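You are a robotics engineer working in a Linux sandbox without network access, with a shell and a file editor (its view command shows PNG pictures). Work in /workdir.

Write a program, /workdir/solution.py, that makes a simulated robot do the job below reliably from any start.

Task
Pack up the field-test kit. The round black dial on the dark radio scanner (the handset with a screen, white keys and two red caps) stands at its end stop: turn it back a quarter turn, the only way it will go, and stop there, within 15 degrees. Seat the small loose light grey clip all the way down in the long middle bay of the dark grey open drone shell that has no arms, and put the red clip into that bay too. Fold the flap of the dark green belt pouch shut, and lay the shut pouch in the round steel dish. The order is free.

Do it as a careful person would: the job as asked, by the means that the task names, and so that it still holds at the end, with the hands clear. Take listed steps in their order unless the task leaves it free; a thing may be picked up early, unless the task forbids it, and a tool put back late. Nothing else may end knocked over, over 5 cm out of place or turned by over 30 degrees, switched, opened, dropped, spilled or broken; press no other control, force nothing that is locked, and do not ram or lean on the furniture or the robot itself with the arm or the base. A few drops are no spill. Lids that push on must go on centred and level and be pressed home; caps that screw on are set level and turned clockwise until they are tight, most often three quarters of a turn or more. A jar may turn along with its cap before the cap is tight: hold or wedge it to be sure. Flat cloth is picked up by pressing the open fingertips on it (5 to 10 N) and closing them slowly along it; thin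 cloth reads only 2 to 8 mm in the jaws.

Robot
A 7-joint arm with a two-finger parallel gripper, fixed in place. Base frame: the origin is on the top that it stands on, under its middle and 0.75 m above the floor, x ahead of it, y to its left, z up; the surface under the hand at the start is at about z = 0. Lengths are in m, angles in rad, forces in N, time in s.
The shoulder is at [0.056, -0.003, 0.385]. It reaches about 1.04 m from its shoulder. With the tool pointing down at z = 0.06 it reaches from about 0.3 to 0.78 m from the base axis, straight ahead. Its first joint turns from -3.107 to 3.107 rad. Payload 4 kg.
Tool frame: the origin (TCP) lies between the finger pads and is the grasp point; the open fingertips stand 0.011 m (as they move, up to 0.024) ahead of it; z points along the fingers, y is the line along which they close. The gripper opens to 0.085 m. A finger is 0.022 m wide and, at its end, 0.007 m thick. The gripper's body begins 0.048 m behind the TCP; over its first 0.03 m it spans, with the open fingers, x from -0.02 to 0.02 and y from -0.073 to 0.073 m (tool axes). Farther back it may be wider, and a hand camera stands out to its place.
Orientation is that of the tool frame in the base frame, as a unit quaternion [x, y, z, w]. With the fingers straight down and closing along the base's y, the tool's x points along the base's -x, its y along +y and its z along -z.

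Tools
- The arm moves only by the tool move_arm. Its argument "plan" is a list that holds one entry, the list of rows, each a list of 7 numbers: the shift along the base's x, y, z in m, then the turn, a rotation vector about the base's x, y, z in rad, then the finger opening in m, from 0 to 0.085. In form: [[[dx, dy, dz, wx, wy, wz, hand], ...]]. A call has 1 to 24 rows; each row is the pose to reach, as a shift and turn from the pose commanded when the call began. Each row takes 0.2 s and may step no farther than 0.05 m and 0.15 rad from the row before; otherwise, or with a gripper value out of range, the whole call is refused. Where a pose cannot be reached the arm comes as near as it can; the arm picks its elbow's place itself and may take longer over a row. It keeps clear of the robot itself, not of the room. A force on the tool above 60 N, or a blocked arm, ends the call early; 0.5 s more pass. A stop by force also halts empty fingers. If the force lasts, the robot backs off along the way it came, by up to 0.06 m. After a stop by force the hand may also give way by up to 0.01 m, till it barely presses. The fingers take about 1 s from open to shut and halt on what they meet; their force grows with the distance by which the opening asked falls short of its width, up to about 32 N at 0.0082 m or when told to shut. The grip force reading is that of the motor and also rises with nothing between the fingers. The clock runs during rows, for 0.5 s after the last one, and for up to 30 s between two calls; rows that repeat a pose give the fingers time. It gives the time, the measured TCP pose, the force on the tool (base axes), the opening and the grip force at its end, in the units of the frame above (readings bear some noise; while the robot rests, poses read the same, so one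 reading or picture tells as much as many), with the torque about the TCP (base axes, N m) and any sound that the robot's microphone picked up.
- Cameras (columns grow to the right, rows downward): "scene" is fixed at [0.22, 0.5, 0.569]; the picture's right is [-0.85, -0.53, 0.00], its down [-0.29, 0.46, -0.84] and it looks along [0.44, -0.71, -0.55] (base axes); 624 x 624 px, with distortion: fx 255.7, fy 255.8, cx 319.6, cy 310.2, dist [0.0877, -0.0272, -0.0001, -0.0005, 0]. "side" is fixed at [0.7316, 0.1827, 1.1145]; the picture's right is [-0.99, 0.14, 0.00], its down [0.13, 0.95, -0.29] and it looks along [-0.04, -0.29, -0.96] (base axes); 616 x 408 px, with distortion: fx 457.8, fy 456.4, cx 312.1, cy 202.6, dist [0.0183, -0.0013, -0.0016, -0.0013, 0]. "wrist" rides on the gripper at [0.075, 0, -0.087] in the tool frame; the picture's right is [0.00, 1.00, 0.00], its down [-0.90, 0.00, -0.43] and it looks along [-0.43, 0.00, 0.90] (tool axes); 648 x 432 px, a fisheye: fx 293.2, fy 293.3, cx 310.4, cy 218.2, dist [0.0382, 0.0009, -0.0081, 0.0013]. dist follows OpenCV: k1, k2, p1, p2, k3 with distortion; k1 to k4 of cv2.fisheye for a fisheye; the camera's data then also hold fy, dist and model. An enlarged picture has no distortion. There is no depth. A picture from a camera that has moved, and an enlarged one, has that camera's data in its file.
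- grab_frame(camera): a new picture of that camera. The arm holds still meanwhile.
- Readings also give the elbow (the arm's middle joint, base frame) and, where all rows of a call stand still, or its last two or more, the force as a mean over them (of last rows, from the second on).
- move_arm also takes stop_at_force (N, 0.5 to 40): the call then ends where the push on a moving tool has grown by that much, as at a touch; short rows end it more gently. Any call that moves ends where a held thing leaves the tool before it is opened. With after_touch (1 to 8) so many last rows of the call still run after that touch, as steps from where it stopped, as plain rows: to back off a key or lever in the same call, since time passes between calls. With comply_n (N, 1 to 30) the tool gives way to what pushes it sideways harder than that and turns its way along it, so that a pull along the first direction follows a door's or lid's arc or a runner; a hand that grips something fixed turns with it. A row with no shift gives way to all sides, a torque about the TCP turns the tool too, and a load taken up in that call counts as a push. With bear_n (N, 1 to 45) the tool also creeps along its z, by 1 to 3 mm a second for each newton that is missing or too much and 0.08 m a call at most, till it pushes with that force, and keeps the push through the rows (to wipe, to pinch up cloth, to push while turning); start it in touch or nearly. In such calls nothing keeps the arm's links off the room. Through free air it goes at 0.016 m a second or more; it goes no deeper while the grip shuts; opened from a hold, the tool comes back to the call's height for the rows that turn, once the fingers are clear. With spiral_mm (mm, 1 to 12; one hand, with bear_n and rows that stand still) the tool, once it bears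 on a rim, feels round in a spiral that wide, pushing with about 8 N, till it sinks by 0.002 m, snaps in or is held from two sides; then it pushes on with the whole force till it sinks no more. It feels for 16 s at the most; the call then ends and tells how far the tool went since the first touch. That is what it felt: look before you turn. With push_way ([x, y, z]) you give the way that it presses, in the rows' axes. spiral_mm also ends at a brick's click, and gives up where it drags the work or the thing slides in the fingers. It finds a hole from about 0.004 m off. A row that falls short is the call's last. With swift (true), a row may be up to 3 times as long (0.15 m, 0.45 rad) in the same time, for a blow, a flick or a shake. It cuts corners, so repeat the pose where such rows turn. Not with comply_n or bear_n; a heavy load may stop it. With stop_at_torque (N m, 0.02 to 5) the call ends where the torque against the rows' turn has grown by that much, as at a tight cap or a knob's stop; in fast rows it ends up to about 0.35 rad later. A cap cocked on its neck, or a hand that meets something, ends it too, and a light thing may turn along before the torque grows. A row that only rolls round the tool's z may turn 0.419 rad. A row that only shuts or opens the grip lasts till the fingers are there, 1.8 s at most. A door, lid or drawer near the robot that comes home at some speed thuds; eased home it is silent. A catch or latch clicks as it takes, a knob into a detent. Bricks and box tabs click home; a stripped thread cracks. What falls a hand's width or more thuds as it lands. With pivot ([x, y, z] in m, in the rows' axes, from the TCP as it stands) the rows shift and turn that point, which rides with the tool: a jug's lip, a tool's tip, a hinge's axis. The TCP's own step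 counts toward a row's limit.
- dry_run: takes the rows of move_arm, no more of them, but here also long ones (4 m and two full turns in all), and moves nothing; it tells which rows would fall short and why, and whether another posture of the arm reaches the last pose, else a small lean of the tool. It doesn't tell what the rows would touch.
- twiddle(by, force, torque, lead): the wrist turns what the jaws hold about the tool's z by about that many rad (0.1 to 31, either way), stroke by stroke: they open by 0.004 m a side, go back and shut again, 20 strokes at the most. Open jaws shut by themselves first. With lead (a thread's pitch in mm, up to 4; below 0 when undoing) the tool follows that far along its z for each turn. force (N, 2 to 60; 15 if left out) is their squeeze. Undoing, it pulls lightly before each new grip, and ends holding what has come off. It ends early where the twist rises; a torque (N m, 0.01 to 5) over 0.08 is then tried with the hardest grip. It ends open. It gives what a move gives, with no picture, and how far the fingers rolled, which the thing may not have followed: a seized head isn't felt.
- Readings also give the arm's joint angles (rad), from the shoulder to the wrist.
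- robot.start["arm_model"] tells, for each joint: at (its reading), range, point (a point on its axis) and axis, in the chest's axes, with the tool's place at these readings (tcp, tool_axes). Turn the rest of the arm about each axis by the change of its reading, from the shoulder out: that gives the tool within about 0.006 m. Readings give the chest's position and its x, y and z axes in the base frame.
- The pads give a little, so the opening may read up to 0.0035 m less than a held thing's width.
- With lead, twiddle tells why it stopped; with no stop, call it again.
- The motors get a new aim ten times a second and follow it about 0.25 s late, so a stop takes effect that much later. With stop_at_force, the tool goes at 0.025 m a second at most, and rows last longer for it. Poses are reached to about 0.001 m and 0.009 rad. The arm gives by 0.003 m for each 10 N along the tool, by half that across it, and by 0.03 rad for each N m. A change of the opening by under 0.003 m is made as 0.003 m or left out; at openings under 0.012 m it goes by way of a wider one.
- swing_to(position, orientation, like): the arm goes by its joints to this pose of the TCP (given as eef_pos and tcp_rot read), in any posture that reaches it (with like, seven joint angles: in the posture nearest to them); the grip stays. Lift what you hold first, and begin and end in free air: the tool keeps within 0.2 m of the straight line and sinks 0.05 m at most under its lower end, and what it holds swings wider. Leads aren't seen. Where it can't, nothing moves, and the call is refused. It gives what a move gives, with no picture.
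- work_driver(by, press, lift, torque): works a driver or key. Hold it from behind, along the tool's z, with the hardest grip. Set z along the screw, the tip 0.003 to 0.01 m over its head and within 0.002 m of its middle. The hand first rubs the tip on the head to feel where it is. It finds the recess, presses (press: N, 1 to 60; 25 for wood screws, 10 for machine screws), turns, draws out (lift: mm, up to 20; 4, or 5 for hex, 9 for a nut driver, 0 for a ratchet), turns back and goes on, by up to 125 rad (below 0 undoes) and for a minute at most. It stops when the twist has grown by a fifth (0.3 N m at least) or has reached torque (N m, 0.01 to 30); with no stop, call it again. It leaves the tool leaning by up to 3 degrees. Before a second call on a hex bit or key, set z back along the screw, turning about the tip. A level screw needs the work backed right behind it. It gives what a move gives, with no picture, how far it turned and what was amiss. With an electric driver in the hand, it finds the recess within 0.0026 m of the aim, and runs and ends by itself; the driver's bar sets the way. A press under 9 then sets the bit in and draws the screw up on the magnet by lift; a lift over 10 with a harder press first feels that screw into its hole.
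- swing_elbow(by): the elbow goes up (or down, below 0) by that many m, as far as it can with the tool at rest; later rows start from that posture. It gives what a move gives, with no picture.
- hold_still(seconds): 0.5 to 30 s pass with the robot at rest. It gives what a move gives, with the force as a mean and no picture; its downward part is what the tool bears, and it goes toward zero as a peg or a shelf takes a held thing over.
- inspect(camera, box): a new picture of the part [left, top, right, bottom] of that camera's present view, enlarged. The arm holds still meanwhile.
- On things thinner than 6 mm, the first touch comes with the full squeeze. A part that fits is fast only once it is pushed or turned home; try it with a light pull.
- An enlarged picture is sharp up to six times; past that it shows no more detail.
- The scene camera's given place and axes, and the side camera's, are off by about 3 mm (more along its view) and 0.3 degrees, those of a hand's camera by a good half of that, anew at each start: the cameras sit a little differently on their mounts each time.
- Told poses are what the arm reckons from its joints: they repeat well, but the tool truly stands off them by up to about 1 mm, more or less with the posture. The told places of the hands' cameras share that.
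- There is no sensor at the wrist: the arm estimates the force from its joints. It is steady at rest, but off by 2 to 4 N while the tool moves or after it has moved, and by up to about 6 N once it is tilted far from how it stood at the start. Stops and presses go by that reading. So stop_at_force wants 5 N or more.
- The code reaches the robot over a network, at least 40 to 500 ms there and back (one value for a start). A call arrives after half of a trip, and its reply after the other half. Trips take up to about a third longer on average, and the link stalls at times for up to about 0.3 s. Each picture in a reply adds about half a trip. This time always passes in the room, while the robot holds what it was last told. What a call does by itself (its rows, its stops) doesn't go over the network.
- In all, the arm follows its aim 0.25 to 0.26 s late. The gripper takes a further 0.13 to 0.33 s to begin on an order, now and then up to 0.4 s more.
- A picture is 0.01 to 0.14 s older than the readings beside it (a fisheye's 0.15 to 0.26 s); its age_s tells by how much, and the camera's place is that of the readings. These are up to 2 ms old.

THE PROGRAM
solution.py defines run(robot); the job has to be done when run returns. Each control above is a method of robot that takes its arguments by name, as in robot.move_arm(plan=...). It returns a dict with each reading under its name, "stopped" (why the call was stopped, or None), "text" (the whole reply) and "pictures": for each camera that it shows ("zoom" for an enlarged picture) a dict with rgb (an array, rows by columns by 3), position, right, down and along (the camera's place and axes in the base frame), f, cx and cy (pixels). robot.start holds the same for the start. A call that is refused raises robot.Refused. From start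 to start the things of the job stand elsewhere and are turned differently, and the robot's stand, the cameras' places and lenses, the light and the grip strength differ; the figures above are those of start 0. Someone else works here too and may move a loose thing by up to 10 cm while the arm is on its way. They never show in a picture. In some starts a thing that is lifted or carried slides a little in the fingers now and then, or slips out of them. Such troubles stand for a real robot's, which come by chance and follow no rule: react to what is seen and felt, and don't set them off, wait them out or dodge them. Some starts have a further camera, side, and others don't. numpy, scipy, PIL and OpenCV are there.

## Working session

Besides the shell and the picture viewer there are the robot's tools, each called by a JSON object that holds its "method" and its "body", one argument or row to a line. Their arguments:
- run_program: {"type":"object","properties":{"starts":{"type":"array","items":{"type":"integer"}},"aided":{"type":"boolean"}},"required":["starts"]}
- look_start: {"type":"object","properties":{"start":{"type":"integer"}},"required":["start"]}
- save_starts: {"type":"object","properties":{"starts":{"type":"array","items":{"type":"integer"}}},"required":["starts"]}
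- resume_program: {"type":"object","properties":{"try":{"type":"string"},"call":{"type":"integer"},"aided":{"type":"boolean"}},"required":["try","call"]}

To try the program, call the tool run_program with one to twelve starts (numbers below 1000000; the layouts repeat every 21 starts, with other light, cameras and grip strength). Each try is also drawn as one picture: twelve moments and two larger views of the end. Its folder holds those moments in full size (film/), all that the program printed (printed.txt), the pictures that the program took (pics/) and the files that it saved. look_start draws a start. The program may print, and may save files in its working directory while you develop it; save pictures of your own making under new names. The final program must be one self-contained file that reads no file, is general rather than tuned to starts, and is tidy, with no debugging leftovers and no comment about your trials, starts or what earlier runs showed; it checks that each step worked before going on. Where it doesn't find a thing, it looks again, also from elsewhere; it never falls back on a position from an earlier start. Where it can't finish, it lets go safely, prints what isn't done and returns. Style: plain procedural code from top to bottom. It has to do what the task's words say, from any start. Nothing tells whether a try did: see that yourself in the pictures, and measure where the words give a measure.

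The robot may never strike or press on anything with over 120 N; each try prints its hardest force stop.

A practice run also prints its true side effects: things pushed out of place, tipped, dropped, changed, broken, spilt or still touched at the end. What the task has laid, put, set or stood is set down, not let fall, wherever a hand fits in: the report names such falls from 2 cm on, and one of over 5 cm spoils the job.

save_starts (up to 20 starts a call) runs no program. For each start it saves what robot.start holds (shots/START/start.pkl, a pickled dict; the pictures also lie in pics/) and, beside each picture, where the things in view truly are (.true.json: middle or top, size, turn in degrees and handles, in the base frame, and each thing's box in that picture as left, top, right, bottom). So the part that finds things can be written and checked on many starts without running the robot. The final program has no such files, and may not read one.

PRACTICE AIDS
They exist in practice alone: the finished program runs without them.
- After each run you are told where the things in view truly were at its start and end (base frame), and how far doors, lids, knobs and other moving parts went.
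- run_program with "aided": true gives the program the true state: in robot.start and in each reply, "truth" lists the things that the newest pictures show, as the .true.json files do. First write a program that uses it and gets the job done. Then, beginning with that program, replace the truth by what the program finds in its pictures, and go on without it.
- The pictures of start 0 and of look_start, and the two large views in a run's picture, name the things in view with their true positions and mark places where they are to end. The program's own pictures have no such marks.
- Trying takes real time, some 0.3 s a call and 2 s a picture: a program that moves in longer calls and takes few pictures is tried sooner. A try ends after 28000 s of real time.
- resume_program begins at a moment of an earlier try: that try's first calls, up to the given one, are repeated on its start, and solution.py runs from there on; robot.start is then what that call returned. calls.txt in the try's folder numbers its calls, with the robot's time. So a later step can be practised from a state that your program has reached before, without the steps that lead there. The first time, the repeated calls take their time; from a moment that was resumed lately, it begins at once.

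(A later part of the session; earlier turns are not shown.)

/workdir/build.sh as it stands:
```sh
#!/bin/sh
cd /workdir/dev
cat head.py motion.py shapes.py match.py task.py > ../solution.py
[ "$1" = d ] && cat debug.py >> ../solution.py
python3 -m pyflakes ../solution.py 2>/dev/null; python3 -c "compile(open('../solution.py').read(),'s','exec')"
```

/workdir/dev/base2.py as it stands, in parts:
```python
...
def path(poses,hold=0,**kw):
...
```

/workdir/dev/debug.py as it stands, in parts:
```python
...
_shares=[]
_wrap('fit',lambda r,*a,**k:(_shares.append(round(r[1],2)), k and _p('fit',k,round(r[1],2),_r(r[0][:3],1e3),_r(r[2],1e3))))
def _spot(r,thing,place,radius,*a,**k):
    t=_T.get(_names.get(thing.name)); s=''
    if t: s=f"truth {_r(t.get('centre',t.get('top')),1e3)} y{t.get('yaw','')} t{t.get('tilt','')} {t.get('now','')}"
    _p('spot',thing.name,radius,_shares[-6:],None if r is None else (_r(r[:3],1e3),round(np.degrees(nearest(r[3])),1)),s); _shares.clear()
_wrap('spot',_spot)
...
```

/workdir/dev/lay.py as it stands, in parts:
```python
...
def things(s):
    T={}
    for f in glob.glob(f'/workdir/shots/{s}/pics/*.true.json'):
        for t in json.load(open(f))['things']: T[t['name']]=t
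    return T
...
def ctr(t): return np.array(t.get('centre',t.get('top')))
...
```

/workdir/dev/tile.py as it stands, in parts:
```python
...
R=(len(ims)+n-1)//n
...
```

```bash
cd /workdir && ls runs runs/012_start0 && cat runs/012_start0/log.txt | cut -c1-230
```

```text
runs:
003_start0
004_start0
005_start0
006_start0
007_start0
008_start0
008_start13
009_start13
010_start0
011_start11
011_start13
011_start16
011_start20
011_start3
011_start6
011_start7
011_start9
012_start0

runs/012_start0:
calls.txt
film
film.png
log.txt
pics
printed.txt
solution.py
[1 0]  swing [454.2, -69.0, 479.8] [-0.2, -0.2, -0.0, 1.9, -0.0, 0.8, 0.0] 
[8 7] spot drone shell 0.008 [np.float64(0.96), np.float64(0.5), np.float64(0.5)] ([650.0, -61.9, 0.0], np.float64(-131.0)) truth [647.0, -63.0, 2.0] y-131.0 t 
[9 7] spot pouch 0.008 [np.float64(0.58), np.float64(0.25), np.float64(0.25)] ([588.0, -174.3, 0.0], np.float64(-148.2)) truth [585.0, -176.0, 16.0] y-146.0 t0 
[10 7] spot grey clip 0.008 [np.float64(0.93), np.float64(0.62), np.float64(0.35)] ([500.6, -22.8, 0.0], np.float64(-130.9)) truth [499.0, -23.0, 10.0] y-84.0 t0 
[11 7] spot red clip 0.008 [np.float64(0.77), np.float64(0.77), np.float64(0.39)] ([529.4, -93.5, 0.0], np.float64(-174.7)) truth [526.0, -94.0, 11.0] y156.0 t0 
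[12 7] spot scanner 0.008 [np.float64(0.75), np.float64(0.39), np.float64(0.39)] ([809.8, -238.1, 0.0], np.float64(-136.4)) 
[13 7] spot dish 0.008 [np.float64(0.77), np.float64(0.38), np.float64(0.38)] ([1039.9, 65.2, 0.0], np.float64(0.0)) truth [1037.0, 67.0, 21.0] y139.0 t0 
[14 7]  swing [620.2, -58.7, 149.9] [-0.1, 0.9, 0.0, 1.4, -0.0, 0.9, 0.0] 
[15 51] spot drone shell 0.015 [np.float64(0.79), np.float64(0.4), np.float64(0.4)] ([649.8, -59.6, 0.0], np.float64(-130.8)) truth [647.0, -63.0, 2.0] y-131.0 t 
[16 51]  swing [649.4, -59.2, 149.6] [-0.1, 0.9, 0.0, 1.3, -0.0, 1.0, 0.0] 
[18 54]  swing [649.8, -59.4, 149.8] [-0.1, 0.9, 0.0, 1.3, -0.0, 1.0, -1.7] 
[20 60]  swing [649.8, -59.1, 149.6] [-0.1, 0.9, -0.0, 1.3, 0.0, 1.0, 1.7] 
[21 71] fit {'free_mount': True} 0.97 [647.7, -61.1, 0.0] [-1.1, 1.1, -2.2]
[22 71]  swing [559.8, -164.4, 150.0] [-0.3, 0.8, 0.0, 1.5, -0.0, 0.8, 0.0] 
[23 78] spot pouch 0.015 [np.float64(0.97), np.float64(0.94), np.float64(0.48), np.float64(0.31)] ([586.0, -174.7, 0.0], np.float64(-146.2)) truth [585.0, -176.0, 16.0] y-146.0 t0 
[23 78] flap shut False -0.0
[24 81]  fingers 0 0.0 22.7 [0.6, 0.1, 0.3]
[25 81]  swing [496.5, -234.6, 150.4] [-0.5, 0.7, -0.0, 1.7, 0.0, 0.7, 1.1] 
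[26 86]  follow True p[496.5, -234.2, 108.3] J[-0.5, 0.8, -0.0, 1.7, 0.0, 0.6, 1.1] elb[0.33, -0.16, 0.67] w0.0 err [-0.2, 0.2, -0.4] F [0.6, 0.4, 1.1]  
[27 86] spot pouch 0.015 [np.float64(0.98), np.float64(0.37), np.float64(0.25)] ([585.6, -175.1, 0.0], np.float64(-146.3)) truth [585.0, -176.0, 16.0] y-146.0 t0 
[28 88]  follow True p[496.0, -235.1, 98.3] J[-0.5, 0.8, -0.0, 1.7, 0.0, 0.6, 1.1] elb[0.33, -0.16, 0.67] w0.0 err [-0.2, -0.4, -0.4] F [0.1, 0.0, 2.3]  
[29 90]  follow True p[496.1, -234.6, 68.1] J[-0.5, 0.9, -0.0, 1.7, 0.0, 0.6, 1.1] elb[0.35, -0.17, 0.64] w0.0 err [-0.1, 0.1, -0.6] F [-1.3, -0.3, 2.0]  
[30 95]  follow True p[568.6, -186.8, 63.0] J[-0.4, 1.0, -0.0, 1.5, 0.0, 0.7, 0.9] elb[0.38, -0.13, 0.62] w0.0 err [-0.4, -0.6, 0.8] F [-2.9, -1.3, 1.9]  
[31 95] TEXT ['heard: click']
[31 96]  follow False p[569.7, -185.9, 59.8] J[-0.4, 1.0, -0.0, 1.5, 0.0, 0.7, 0.9] elb[0.39, -0.13, 0.62] w0.0 err [0.7, 0.3, 5.6] F [0.0, -0.1, 1.3] stopped in row 4: the force on the tool changed by as much as was asked; the co
[32 98]  follow True p[568.5, -185.7, 149.9] J[-0.4, 0.8, -0.0, 1.5, 0.0, 0.8, 0.9] elb[0.35, -0.11, 0.67] w0.0 err [-1.2, 0.2, -0.1] F [0.5, 1.7, -1.6]  
[33 100]  fingers 0.085 85.3 0.1 [0.4, 1.2, -1.1]
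[34 100]  swing [556.7, -165.6, 149.7] [-0.3, 0.8, 0.0, 1.6, -0.0, 0.8, 0.0] 
[35 104] spot pouch 0.015 [np.float64(0.81), np.float64(0.39), np.float64(0.33)] ([586.1, -174.4, 0.0], np.float64(-147.0)) truth [586.0, -176.0, 16.0] y-146.0 t0 
[35 104] flap shut True 93.0
[36 104]  swing [897.8, 55.0, 150.0] [0.1, 1.2, -0.0, 0.9, 0.0, 0.5, -0.0] 
[37 108] spot dish 0.015 [np.float64(0.74), np.float64(0.2), np.float64(0.2)] ([1036.7, 66.2, 0.0], np.float64(0.0)) truth [1037.0, 67.0, 21.0] y139.0 t0 
[38 111]  fingers 0.058 58.3 0.1 [0.0, -0.1, 0.3]
[39 111]  swing [556.9, -193.6, 150.1] [-0.8, 0.9, 0.0, 1.9, 1.7, -0.9, -0.4] 
[40 118]  follow True p[556.3, -193.0, 101.6] J[-0.8, 1.0, -0.0, 1.9, 1.6, -0.9, -0.3] elb[0.3, -0.28, 0.6] w58.3 err [-0.5, 0.4, 0.0] F [0.8, 0.2, 0.6]  
[41 118] spot pouch 0.015 [np.float64(0.86), np.float64(0.39), np.float64(0.33)] ([586.0, -174.4, 0.0], np.float64(-146.4)) truth [586.0, -176.0, 16.0] y-146.0 t0 
[42 120]  follow True p[556.4, -193.2, 66.2] J[-0.9, 1.1, -0.0, 1.8, 1.6, -0.9, -0.2] elb[0.31, -0.29, 0.56] w58.3 err [-0.5, 0.5, -0.4] F [-0.7, 1.3, 1.1]  
[43 122]  follow True p[557.1, -194.0, 36.9] J[-0.9, 1.2, -0.0, 1.8, 1.6, -0.9, -0.2] elb[0.31, -0.3, 0.54] w58.3 err [0.2, -0.3, 0.3] F [-1.0, 0.4, 0.5]  
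[44 124]  fingers 0 43.6 31.7 [-0.9, 0.8, 2.9]
[45 126]  follow True p[556.6, -193.2, 91.9] J[-0.9, 1.1, -0.0, 1.8, 1.6, -0.9, -0.3] elb[0.3, -0.28, 0.59] w43.6 err [-0.3, 0.5, 0.3] F [-1.3, 0.0, -2.0]  
[47 133]  follow True p[1003.8, 63.9, 90.6] J[-0.0, 1.5, -0.3, 0.5, 0.7, 0.2, -0.4] elb[0.48, -0.01, 0.41] w43.6 err [-0.6, -0.1, -1.0] F [-0.2, 0.8, 0.3]  
[48 133] spot dish 0.12 [np.float64(0.69), np.float64(0.48), np.float64(0.36)] ([1037.2, 66.3, 0.0], np.float64(0.0)) truth [1037.0, 67.0, 21.0] y139.0 t0 
[49 136]  follow True p[1004.5, 64.4, 62.6] J[0.0, 1.6, -0.3, 0.5, 0.7, 0.2, -0.4] elb[0.48, -0.0, 0.39] w43.6 err [0.1, 0.4, 0.0] F [0.4, 0.1, -0.4]  
[50 138]  follow False p[1005.6, 65.0, 56.2] J[0.0, 1.6, -0.3, 0.4, 0.7, 0.2, -0.4] elb[0.48, -0.0, 0.38] w43.6 err [1.2, 1.0, 9.6] F [1.0, 0.9, 1.3] stopped in row 7: the force on the tool changed by as much as was asked; the com
[51 140]  fingers 0.056 56.9 0.1 [1.8, -1.1, -1.7]
[52 142]  follow True p[983.9, 62.7, 115.9] J[0.0, 1.4, -0.2, 0.7, 0.7, 0.2, -0.5] elb[0.47, -0.0, 0.47] w56.9 err [-1.7, -1.0, -0.3] F [2.2, 0.3, -1.9]  
[53 143]  follow True p[984.3, 62.4, 149.2] J[-0.0, 1.3, -0.2, 0.8, 0.7, 0.2, -0.5] elb[0.47, -0.01, 0.49] w56.9 err [-1.3, -1.3, -0.8] F [0.6, 1.0, -0.7]  
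[54 145]  fingers 0.085 85.3 0.1 [0.7, 0.9, -0.5]
[55 145]  swing [898.3, 57.0, 150.1] [0.1, 1.2, 0.0, 0.9, -0.0, 0.5, 0.0] 
[56 148] spot pouch 0.015 [np.float64(0.83), np.float64(0.27), np.float64(0.39)] ([1039.3, 67.2, 14.0], np.float64(-175.4)) truth [1039.0, 67.0, 30.0] y-175.0 t0 
[56 148] flap shut True 93.0
[57 148]  swing [470.5, -20.6, 150.6] [-0.0, 0.6, 0.0, 2.0, -0.0, 0.5, 0.0] 
[58 152] spot grey clip 0.015 [np.float64(0.9), np.float64(0.58), np.float64(0.41)] ([497.5, -22.0, 0.0], np.float64(-130.8)) truth [499.0, -23.0, 10.0] y-84.0 t0 
[59 152]  swing [497.8, -21.7, 150.2] [-0.1, 0.7, -0.0, 1.9, 0.0, 0.6, -2.2] 
[60 161]  follow True p[497.8, -21.8, 84.2] J[-0.1, 0.8, 0.0, 1.9, 0.0, 0.4, -2.2] elb[0.36, -0.02, 0.68] w85.3 err [0.3, 0.2, -0.2] F [-0.3, 0.8, 1.9]  
[61 161] spot grey clip 0.015 [np.float64(0.79), np.float64(0.52), np.float64(0.39)] ([498.3, -21.7, 0.0], np.float64(-130.9)) truth [499.0, -23.0, 10.0] y-84.0 t0 
[62 164]  fingers 0.026 25.9 0.0 [-0.4, 0.7, 2.3]
[63 164]  follow True p[498.6, -21.4, 62.0] J[-0.0, 0.9, 0.0, 1.9, -0.0, 0.4, -2.2] elb[0.38, -0.02, 0.66] w25.9 err [0.3, 0.3, -0.4] F [-0.2, 1.2, 3.0]  
[64 167]  follow True p[498.5, -21.6, 33.9] J[-0.0, 0.9, 0.0, 1.9, -0.0, 0.3, -2.2] elb[0.39, -0.02, 0.64] w25.9 err [0.2, 0.1, -0.5] F [0.0, 1.5, 1.9]  
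[65 168]  fingers 0 17.3 32.1 [0.1, 1.5, 1.7]
[66 170]  follow True p[498.2, -22.0, 79.5] J[-0.1, 0.8, -0.0, 1.9, 0.0, 0.4, -2.2] elb[0.36, -0.02, 0.67] w17.3 err [-0.1, -0.3, 0.1] F [0.0, 0.3, 0.4]  
[67 173]  follow True p[637.7, -71.4, 79.8] J[-0.1, 1.2, -0.2, 0.9, 0.5, 1.3, -1.0] elb[0.45, -0.03, 0.53] w17.3 err [0.2, 0.8, -0.3] F [-1.8, -1.2, 2.4]  
[68 173] spot drone shell 0.015 [np.float64(0.67), np.float64(0.33), np.float64(0.33)] ([648.0, -61.1, 0.0], np.float64(-131.0)) truth [647.0, -63.0, 2.0] y-131.0 t 
[69 175]  follow True p[637.7, -71.9, 75.3] J[-0.1, 1.2, -0.2, 0.9, 0.5, 1.3, -1.0] elb[0.45, -0.03, 0.53] w17.3 err [-0.0, 0.2, 0.2] F [-0.2, -1.5, 3.2]  
[70 179]  follow False p[637.6, -72.3, 37.3] J[-0.1, 1.3, -0.2, 0.9, 0.5, 1.3, -1.0] elb[0.46, -0.03, 0.51] w17.3 err [-0.1, -0.2, 2.5] F [-0.7, 0.5, 4.3] stopped in row 14: the force on the tool changed by as much as was asked; t
[71 181]  fingers 0.0205 20.2 0.1 [-0.6, 0.6, 4.0]
[72 183]  follow True p[648.1, -60.6, 74.7] J[-0.0, 1.2, -0.2, 0.9, 0.5, 1.3, -1.0] elb[0.46, -0.02, 0.52] w20.2 err [0.6, 0.5, 0.3] F [0.0, -1.4, 0.2]  
[73 185]  follow True p[647.8, -60.4, 149.2] J[-0.0, 1.1, -0.2, 0.9, 0.4, 1.4, -0.9] elb[0.44, -0.02, 0.56] w20.2 err [0.3, 0.7, -0.8] F [0.6, 1.0, 0.4]  
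[74 187]  fingers 0.085 85.3 0.0 [0.6, 1.0, 0.7]
[75 187]  swing [599.2, -78.0, 150.8] [-0.1, 0.8, -0.0, 1.5, 0.0, 0.8, -0.0] 
[76 190] spot grey clip 0.015 [np.float64(0.94), np.float64(0.62), np.float64(0.53)] ([630.0, -84.2, 2.7], np.float64(-42.0)) truth [631.0, -83.0, 12.0] y5.0 t0 
[77 190]  swing [499.8, -87.7, 150.4] [-0.2, 0.7, -0.0, 1.8, 0.0, 0.6, 0.0] 
[78 193] spot red clip 0.015 [np.float64(0.9), np.float64(0.24), np.float64(0.39)] ([526.3, -93.0, 0.0], np.float64(-174.9)) truth [526.0, -94.0, 11.0] y156.0 t0 
[79 193]  swing [512.2, -96.7, 150.0] [-0.2, 0.7, -0.0, 1.8, 0.0, 0.7, 0.3] 
[80 196]  follow True p[511.7, -97.0, 88.3] J[-0.2, 0.8, -0.0, 1.8, 0.0, 0.5, 0.3] elb[0.36, -0.07, 0.67] w85.3 err [-0.4, -0.2, -0.2] F [0.0, 0.7, 2.5]  
[81 196] spot red clip 0.015 [np.float64(0.84), np.float64(0.38), np.float64(0.19)] ([526.0, -92.7, 0.0], np.float64(-175.0)) truth [526.0, -94.0, 11.0] y156.0 t0 
[82 199]  fingers 0.02 19.4 0.1 [0.6, 0.3, 2.7]
[83 200]  follow True p[512.4, -96.1, 66.6] J[-0.2, 0.9, -0.0, 1.8, 0.0, 0.5, 0.3] elb[0.37, -0.07, 0.66] w19.4 err [0.6, 0.3, 0.1] F [1.0, -0.5, 1.3]  
[84 202]  follow True p[512.0, -96.1, 38.5] J[-0.2, 0.9, -0.0, 1.8, 0.0, 0.4, 0.3] elb[0.39, -0.08, 0.64] w19.4 err [0.2, 0.3, 0.0] F [2.0, 0.6, 0.0]  
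[85 204]  fingers 0 8.6 31.9 [2.1, 0.6, 0.1]
[86 206]  follow True p[511.8, -96.4, 83.7] J[-0.2, 0.8, -0.0, 1.8, 0.0, 0.5, 0.3] elb[0.36, -0.07, 0.67] w8.6 err [0.0, 0.0, 0.2] F [0.9, 0.8, 0.9]  
[87 208]  follow True p[639.7, -72.7, 83.0] J[-0.2, 1.0, -0.2, 1.3, 0.2, 0.8, 0.8] elb[0.41, -0.09, 0.6] w8.6 err [-0.1, 0.1, -0.5] F [-0.2, 0.0, 0.7]  
[88 208] spot drone shell 0.015 [np.float64(0.74), np.float64(0.32), np.float64(0.32)] ([647.5, -61.5, 0.0], np.float64(-131.0)) truth [647.0, -63.0, 2.0] y-131.0 t 
[89 210]  follow True p[639.2, -73.5, 78.2] J[-0.2, 1.0, -0.2, 1.3, 0.2, 0.8, 0.8] elb[0.41, -0.09, 0.6] w8.6 err [-0.1, -0.3, -0.3] F [1.9, -0.8, 1.7]  
[90 213]  follow True p[639.6, -73.2, 54.0] J[-0.2, 1.1, -0.2, 1.3, 0.2, 0.8, 0.8] elb[0.42, -0.09, 0.59] w8.6 err [0.3, -0.0, 0.0] F [0.5, 0.5, 1.5]  
[91 215]  fingers 0.013 13.0 0.1 [0.4, 0.6, 1.5]
[92 216]  follow True p[639.0, -73.2, 84.7] J[-0.2, 1.0, -0.2, 1.3, 0.2, 0.8, 0.8] elb[0.41, -0.09, 0.61] w13.0 err [-0.3, -0.0, 0.7] F [1.3, 1.3, -1.1]  
[93 218]  follow True p[638.8, -73.0, 150.0] J[-0.2, 0.9, -0.2, 1.3, 0.2, 0.9, 0.8] elb[0.38, -0.09, 0.64] w13.0 err [-0.5, 0.2, 0.0] F [-1.4, -1.8, 0.0]  
[94 220]  fingers 0.085 85.0 0.1 [-1.4, -1.8, 0.4]
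[95 220]  swing [617.7, -58.1, 149.9] [-0.1, 0.9, 0.0, 1.4, -0.0, 0.9, 0.0] 
[96 223] spot red clip 0.015 [np.float64(0.93), np.float64(0.27), np.float64(0.27)] ([643.8, -65.7, 2.7], np.float64(-143.4)) truth [644.0, -67.0, 13.0] y-173.0 t0 
[97 223]  swing [780.7, -228.7, 149.7] [-0.3, 1.0, 0.0, 1.1, -0.0, 0.6, 0.0] 
[98 226] spot scanner 0.015 [np.float64(0.86), np.float64(0.28), np.float64(0.28)] ([807.1, -236.8, 0.0], np.float64(-136.8)) truth [807.0, -238.0, 13.0] y-136.0 t0 
[99 226] spot dial 0.006 [np.float64(0.96), np.float64(0.42), np.float64(0.4)] ([845.9, -234.2, 0.0], np.float64(-6.5)) truth [847.0, -235.0, 34.0] y t 180.0
[100 230]  fingers 0.032 32.4 0.0 [1.6, 0.1, 1.3]
[101 230]  swing [841.7, -230.9, 149.4] [-0.2, 1.2, 0.0, 0.7, 0.2, 0.8, -0.6] 
[102 234]  follow True p[842.0, -230.4, 91.4] J[-0.2, 1.3, 0.1, 0.7, 0.2, 0.8, -0.6] elb[0.46, -0.08, 0.5] w32.4 err [0.1, 0.5, 0.3] F [0.3, -0.6, 2.1]  
[103 234] spot dial 0.006 [np.float64(0.88), np.float64(0.8), np.float64(0.37)] ([846.1, -234.1, 0.0], np.float64(-6.3)) truth [847.0, -235.0, 34.0] y t 180.0
[104 236]  follow True p[842.2, -231.3, 76.3] J[-0.2, 1.3, 0.1, 0.7, 0.2, 0.7, -0.6] elb[0.46, -0.08, 0.49] w32.4 err [0.1, -0.5, 0.2] F [0.0, -0.8, -0.7]  
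[105 238]  follow True p[841.8, -230.7, 55.5] J[-0.2, 1.4, 0.1, 0.7, 0.2, 0.7, -0.6] elb[0.46, -0.08, 0.47] w32.4 err [-0.3, 0.1, -0.6] F [0.6, -0.4, 1.1]  
[106 239]  fingers 0.016 21.6 18.7 [0.7, -0.4, 1.0]
[107 243]  follow True p[840.4, -234.7, 56.1] J[-0.5, 1.4, -0.5, 0.7, 0.3, 0.7, 0.4] elb[0.42, -0.2, 0.46] w21.6 err [-0.5, 0.0, -0.0] F [0.2, 2.0, 0.5]  
[108 245]  fingers 0.032 32.0 0.1 [0.7, 1.9, -0.3]
[109 246]  follow True p[840.6, -235.1, 86.1] J[-0.5, 1.3, -0.5, 0.7, 0.3, 0.7, 0.4] elb[0.42, -0.2, 0.48] w32.0 err [-0.3, -0.4, -0.0] F [0.2, 0.4, -1.6]  
[110 248]  follow True p[840.5, -234.2, 149.8] J[-0.5, 1.3, -0.5, 0.7, 0.3, 0.9, 0.4] elb[0.41, -0.2, 0.52] w32.0 err [-0.4, 0.5, -0.2] F [1.0, -0.2, 0.1]  
[111 250]  fingers 0.085 85.3 0.1 [1.2, -0.2, 0.1]
[112 250]  swing [778.1, -227.6, 150.6] [-0.3, 1.0, -0.0, 1.1, 0.0, 0.6, -0.0] 
[113 252] spot scanner 0.015 [np.float64(0.9), np.float64(0.32), np.float64(0.3)] ([807.2, -236.7, 0.0], np.float64(-135.3)) truth [807.0, -238.0, 13.0] y-135.0 t0 
[114 252] spot dial 0.006 [np.float64(0.97), np.float64(0.4), np.float64(0.43)] ([846.0, -233.3, 0.0], np.float64(40.7)) truth [847.0, -234.0, 34.0] y t 134.5
[115 255]  fingers 0.032 32.0 0.0 [-0.2, 2.0, 0.7]
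[116 255]  swing [842.2, -229.9, 149.6] [-0.2, 1.2, 0.0, 0.7, 0.2, 0.8, -0.6] 
[117 259]  follow True p[841.8, -230.1, 91.3] J[-0.2, 1.3, 0.0, 0.7, 0.2, 0.8, -0.6] elb[0.46, -0.09, 0.5] w32.0 err [-0.1, -0.1, 0.2] F [-0.4, 0.0, 1.8]  
[118 259] spot dial 0.006 [np.float64(0.91), np.float64(0.37), np.float64(0.3)] ([846.1, -233.1, 0.0], np.float64(40.6)) truth [847.0, -234.0, 34.0] y t 134.5
[119 260]  follow True p[842.4, -229.6, 76.3] J[-0.2, 1.3, 0.0, 0.7, 0.2, 0.7, -0.6] elb[0.46, -0.09, 0.49] w32.0 err [0.4, 0.2, 0.2] F [-1.5, -0.1, 1.3]  
[120 262]  follow True p[841.8, -230.0, 56.2] J[-0.2, 1.4, 0.0, 0.7, 0.2, 0.7, -0.6] elb[0.46, -0.09, 0.47] w32.0 err [-0.2, -0.2, 0.1] F [-1.0, 0.0, 0.7]  
[121 264]  fingers 0.016 22.0 18.0 [-1.1, 0.0, 0.8]
[122 268]  follow True p[841.2, -233.3, 56.2] J[-0.5, 1.4, -0.4, 0.7, 0.3, 0.7, 0.4] elb[0.42, -0.2, 0.46] w22.0 err [0.3, 0.3, 0.1] F [0.6, 1.7, 0.9]  
[123 269]  fingers 0.032 32.0 0.0 [-0.1, 1.4, 0.8]
[124 271]  follow True p[841.0, -234.1, 86.0] J[-0.5, 1.3, -0.4, 0.7, 0.3, 0.7, 0.4] elb[0.42, -0.2, 0.48] w32.0 err [0.1, -0.5, -0.1] F [0.8, -0.7, -0.2]  
[125 272]  follow True p[840.8, -233.2, 149.6] J[-0.5, 1.3, -0.4, 0.7, 0.3, 0.8, 0.4] elb[0.41, -0.19, 0.52] w32.0 err [-0.1, 0.4, -0.4] F [1.4, 1.7, 2.3]  
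[126 274]  fingers 0.085 85.3 0.2 [1.5, 1.9, 1.8]
[127 274]  swing [778.0, -227.9, 149.9] [-0.3, 1.0, -0.0, 1.1, 0.0, 0.6, -0.0] 
[128 276] spot scanner 0.015 [np.float64(0.87), np.float64(0.39), np.float64(0.25)] ([808.0, -236.8, 0.0], np.float64(-133.7)) truth [808.0, -238.0, 13.0] y-133.0 t0 
[129 276] spot dial 0.006 [np.float64(0.97), np.float64(0.42), np.float64(0.41)] ([846.6, -231.9, 0.0], np.float64(85.2)) truth [847.0, -232.0, 34.0] y t 91.9
[130 276]  swing [898.3, 58.0, 149.7] [0.1, 1.2, -0.0, 0.9, 0.0, 0.5, -0.0] 
[131 280] spot pouch 0.015 [np.float64(0.86), np.float64(0.22), np.float64(0.39)] ([1039.5, 67.2, 14.0], np.float64(-175.5)) truth [1039.0, 67.0, 30.0] y-175.0 t0 
[131 280] flap shut True 93.0
[132 280]  swing [600.3, -80.0, 151.0] [-0.1, 0.8, 0.0, 1.5, -0.0, 0.8, 0.0] 
[133 283] spot grey clip 0.015 [np.float64(0.94), np.float64(0.65), np.float64(0.51)] ([627.1, -87.5, 2.7], np.float64(-30.8)) truth [628.0, -87.0, 12.0] y16.0 t0 
[134 283]  swing [614.2, -62.2, 149.4] [-0.1, 0.9, 0.0, 1.4, -0.0, 0.9, 0.0] 
[135 285] spot red clip 0.015 [np.float64(0.91), np.float64(0.29), np.float64(0.34)] ([643.9, -65.9, 2.7], np.float64(-143.4)) truth [644.0, -67.0, 13.0] y-173.0 t0 
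[136 285]  swing [778.8, -228.2, 149.9] [-0.3, 1.0, -0.0, 1.1, 0.0, 0.6, -0.0] 
[137 287] spot scanner 0.015 [np.float64(0.88), np.float64(0.41), np.float64(0.27)] ([808.9, -236.3, 0.0], np.float64(-133.7)) truth [808.0, -238.0, 13.0] y-133.0 t0 
[138 287] spot dial 0.006 [np.float64(0.97), np.float64(0.41), np.float64(0.39)] ([846.4, -232.0, 0.0], np.float64(85.2)) truth [847.0, -232.0, 34.0] y t 91.9
[139 290]  follow True p[778.8, -227.3, 199.9] J[-0.3, 1.0, -0.0, 1.1, 0.0, 0.7, -0.0] elb[0.39, -0.11, 0.62] w85.3 err [-0.6, 0.4, -0.1] F [0.9, 1.8, -0.7]  
```

View /workdir/runs/012_start0/film.png

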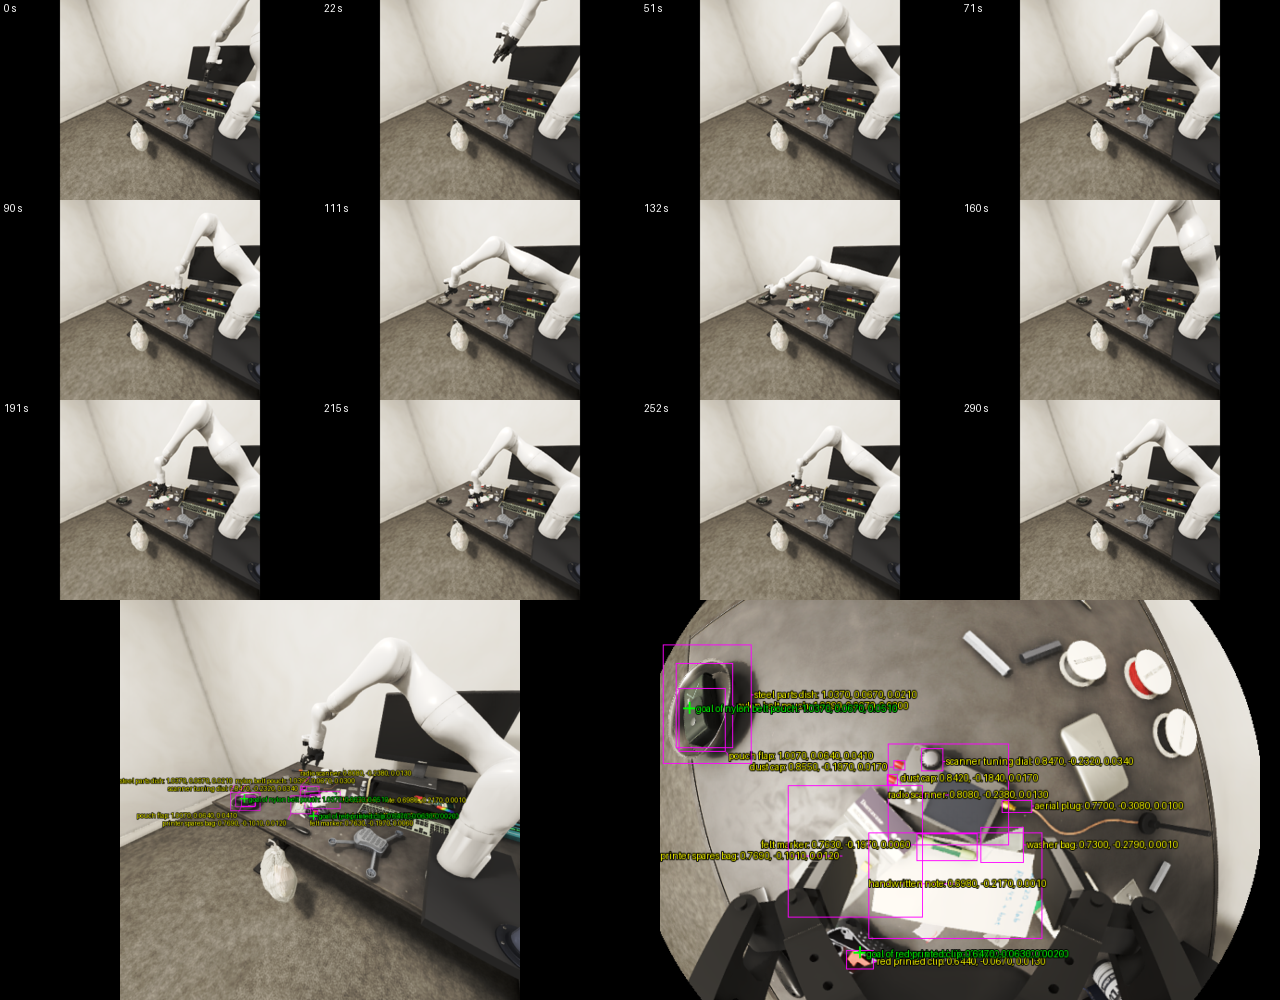

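```bash
cd /workdir && cat runs/012_start0/printed.txt; ls runs/012_start0/pics | tr '\n' ' '; ls runs/012_start0/film; cat dev/lay.py dev/tile.py dev/lib.py dev/data.py
```

```text
All done.
000_scene.json 000_scene.png 000_side.json 000_side.png 000_wrist.json 000_wrist.png 003_zoom.json 003_zoom.png 004_zoom.json 004_zoom.png 005_zoom.json 005_zoom.png 006_zoom.json 006_zoom.png 007_zoom.json 007_zoom.png 008_zoom.json 008_zoom.png 009_zoom.json 009_zoom.png 011_zoom.json 011_zoom.png 013_zoom.json 013_zoom.png 015_zoom.json 015_zoom.png 016_zoom.json 016_zoom.png 018_zoom.json 018_zoom.png 021_zoom.json 021_zoom.png 023_zoom.json 023_zoom.png 026_zoom.json 026_zoom.png 029_zoom.json 029_zoom.png 032_zoom.json 032_zoom.png 037_zoom.json 037_zoom.png 048_zoom.json 048_zoom.png 050_zoom.json 050_zoom.png 056_zoom.json 056_zoom.png 065_zoom.json 065_zoom.png 075_zoom.json 075_zoom.png 077_zoom.json 077_zoom.png 081_zoom.json 081_zoom.png 089_zoom.json 089_zoom.png 099_zoom.json 099_zoom.png 101_zoom.json 101_zoom.png 104_zoom.json 104_zoom.png 112_zoom.json 112_zoom.png 121_zoom.json 121_zoom.png 124_zoom.json 124_zoom.png 125_zoom.json 125_zoom.png 129_zoom.json 129_zoom.png 140_zoom.json 140_zoom.png 142_zoom.json 142_zoom.png 146_zoom.json 146_zoom.png 157_zoom.json 157_zoom.png 158_zoom.json 158_zoom.png 160_zoom.json 160_zoom.png 163_zoom.json 163_zoom.png 165_zoom.json 165_zoom.png 167_zoom.json 167_zoom.png 168_zoom.json 168_zoom.png 00_0s.png
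01_22s.png
02_51s.png
03_71s.png
04_90s.png
05_111s.png
06_132s.png
07_160s.png
08_191s.png
09_215s.png
10_252s.png
11_290s.png
import pickle, json, glob, numpy as np
def things(s):
    T={}
    for f in glob.glob(f'/workdir/shots/{s}/pics/*.true.json'):
        for t in json.load(open(f))['things']: T[t['name']]=t
    return T
def start(s): return pickle.load(open(f'/workdir/shots/{s}/start.pkl','rb'))
def ctr(t): return np.array(t.get('centre',t.get('top')))
if __name__=='__main__':
  for s in list(range(21))+[21,22,34]:
    st=start(s); T=things(s)
    b=T['spare shell bay']; a=np.radians(b['yaw']); R=np.array([[np.cos(a),np.sin(a)],[-np.sin(a),np.cos(a)]])
    k=T.get('printed socket block')
    def pol(n):
        if n not in T: return '-'
        c=ctr(T[n]); return f"{np.hypot(c[0]-.06,c[1]):.2f}@{np.degrees(np.arctan2(c[1],c[0]-.06)):.0f}"
    print(s,np.round(st['eef_pos'],2),np.round(st['joint angles'],1),'blk',k and np.round(R@(ctr(k)-ctr(b))[:2]*1000),'bay',pol('spare shell bay'),b['yaw'],'dial',pol('scanner tuning dial'),'pouch',pol('nylon belt pouch'),T['nylon belt pouch']['yaw'],'dish',pol('steel parts dish'),'g',pol('grey printed clip'),'r',pol('red printed clip'))
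  for n,t in things(0).items(): print(n,ctr(t),t.get('size'),t.get('yaw'))
import sys, cv2, numpy as np
out=sys.argv[1]; n=int(sys.argv[2]); sz=int(sys.argv[3]); fs=sys.argv[4:]
ims=[]
for f in fs:
    im=cv2.imread(f); s=sz/max(im.shape[:2]); im=cv2.resize(im,None,fx=s,fy=s,interpolation=cv2.INTER_AREA if s<1 else cv2.INTER_CUBIC)
    lab='/'.join(f.split('/')[-2:])[-34:]
    cv2.putText(im,lab,(3,14),0,0.45,(0,0,0),3);cv2.putText(im,lab,(3,14),0,0.45,(0,255,255),1)
    ims.append(im)
H=max(i.shape[0] for i in ims); W=max(i.shape[1] for i in ims)
R=(len(ims)+n-1)//n
M=np.zeros((R*H,n*W,3),np.uint8)
for k,i in enumerate(ims):
    M[(k//n)*H:(k//n)*H+i.shape[0],(k%n)*W:(k%n)*W+i.shape[1]]=i
cv2.imwrite(out,M)
import sys; sys.path.insert(0,'/workdir/dev')
for _f in ('motion','shapes','match'): exec(compile(open(f'/workdir/dev/{_f}.py').read(),_f,'exec'))
from data import *
import time
np.set_printoptions(precision=2,suppress=True,linewidth=200)
def overlay(thing,pose,view,half,res,z=None,gamma=0.7):
    from ortho import ortho,grid
    pts,nr=placed(thing,np.array(pose[:4])); z=np.median(pts[:,2]) if z is None else z
    im=grid(ortho(view,pose[:2],pose[3],z,half,res),res,0.01,gamma); H,W=im.shape[:2]
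    c=view['position']; q=c+(pts-c)*((z-c[2])/(pts[:,2]-c[2]))[:,None]
    l=(q[:,:2]-pose[:2])@turn(pose[3])/res
    for x,y in l: cv2.circle(im,(int(round((W//2+x)*16)),int(round((H//2-y)*16))),24,(255,0,255),-1,cv2.LINE_AA,4)
    return im
def cal(view,m): return {**view,'position':view['position']+view['tool']@m}
import pickle, glob, cv2, numpy as np
RUNS=['010_start0']+[f'011_start{s}' for s in (3,6,7,9,11,13,16,20)]
def load_run(r):
    LOG,TR=pickle.load(open(f'/workdir/runs/{r}/log.pkl','rb'))
    for l in LOG: l['rgb']=cv2.imread(f'/workdir/runs/{r}/'+l['file'])[:,:,::-1].copy()
    return LOG,TR
def shots(LOG,n): return [l for l in LOG if l['name']==n]
def ctr(t): return np.array(t.get('centre',t.get('top')))
def tile(ims,n):
    H=max(i.shape[0] for i in ims); W=max(i.shape[1] for i in ims)
    R=(len(ims)+n-1)//n
    M=np.zeros((R*H,n*W,3),np.uint8)
    for k,i in enumerate(ims):
        if i.ndim==2: i=np.dstack([i]*3)
        M[(k//n)*H:(k//n)*H+i.shape[0],(k%n)*W:(k%n)*W+i.shape[1]]=i
    return M
```

```bash
cd /workdir && python3 dev/tile.py /tmp/a.png 3 520 runs/012_start0/pics/{124,140,157}_zoom.png && python3 - <<'E'
import sys; sys.path.insert(0,'dev')
from lay import *
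for s in range(21):
    T=things(s); sc=T['radio scanner']; a=np.radians(sc['yaw']); R=np.array([[np.cos(a),np.sin(a)],[-np.sin(a),np.cos(a)]])
    m=T.get('felt marker')
    print(s,sc['yaw'],m and (np.round(R@(ctr(m)-ctr(sc))[:2]*1000),m['yaw'],m.get('tilt'),m['size']), [ (n,np.round(R@(ctr(t)-ctr(sc))[:2]*1000).tolist()) for n,t in T.items() if n not in('felt marker','radio scanner','scanner tuning dial') and np.linalg.norm((ctr(t)-ctr(sc))[:2])<0.1] if s<3 else '')
print(things(0)['radio scanner'], things(0)['scanner tuning dial'], things(0)['felt marker'])
E
```

```text
Traceback (most recent call last):
  File "<stdin>", line 4, in <module>
KeyError: 'radio scanner'
```

View /tmp/a.png

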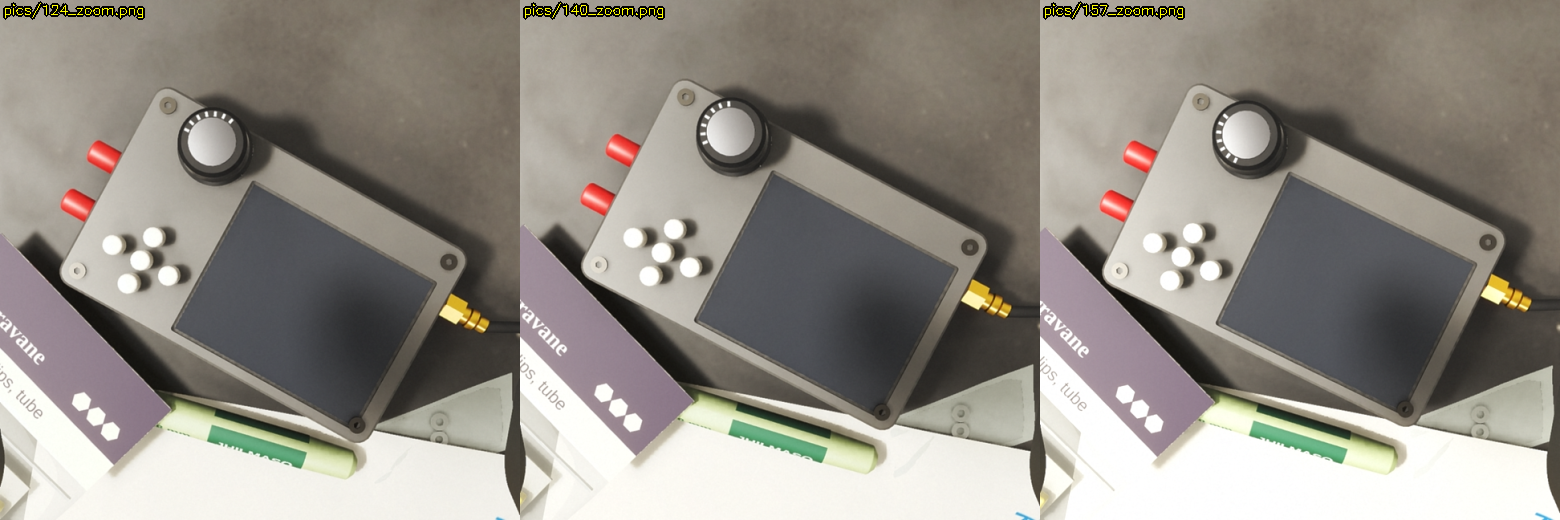

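```bash
cd /workdir && sed -i 's/_shares.append(round(r\[1\],2))/_shares.append(round(float(r[1]),2))/; s/round(np.degrees(nearest(r\[3\])),1))/round(float(np.degrees(nearest(r[3]))),1))/' dev/debug.py && ./build.sh d
```

```text
(no output)
```

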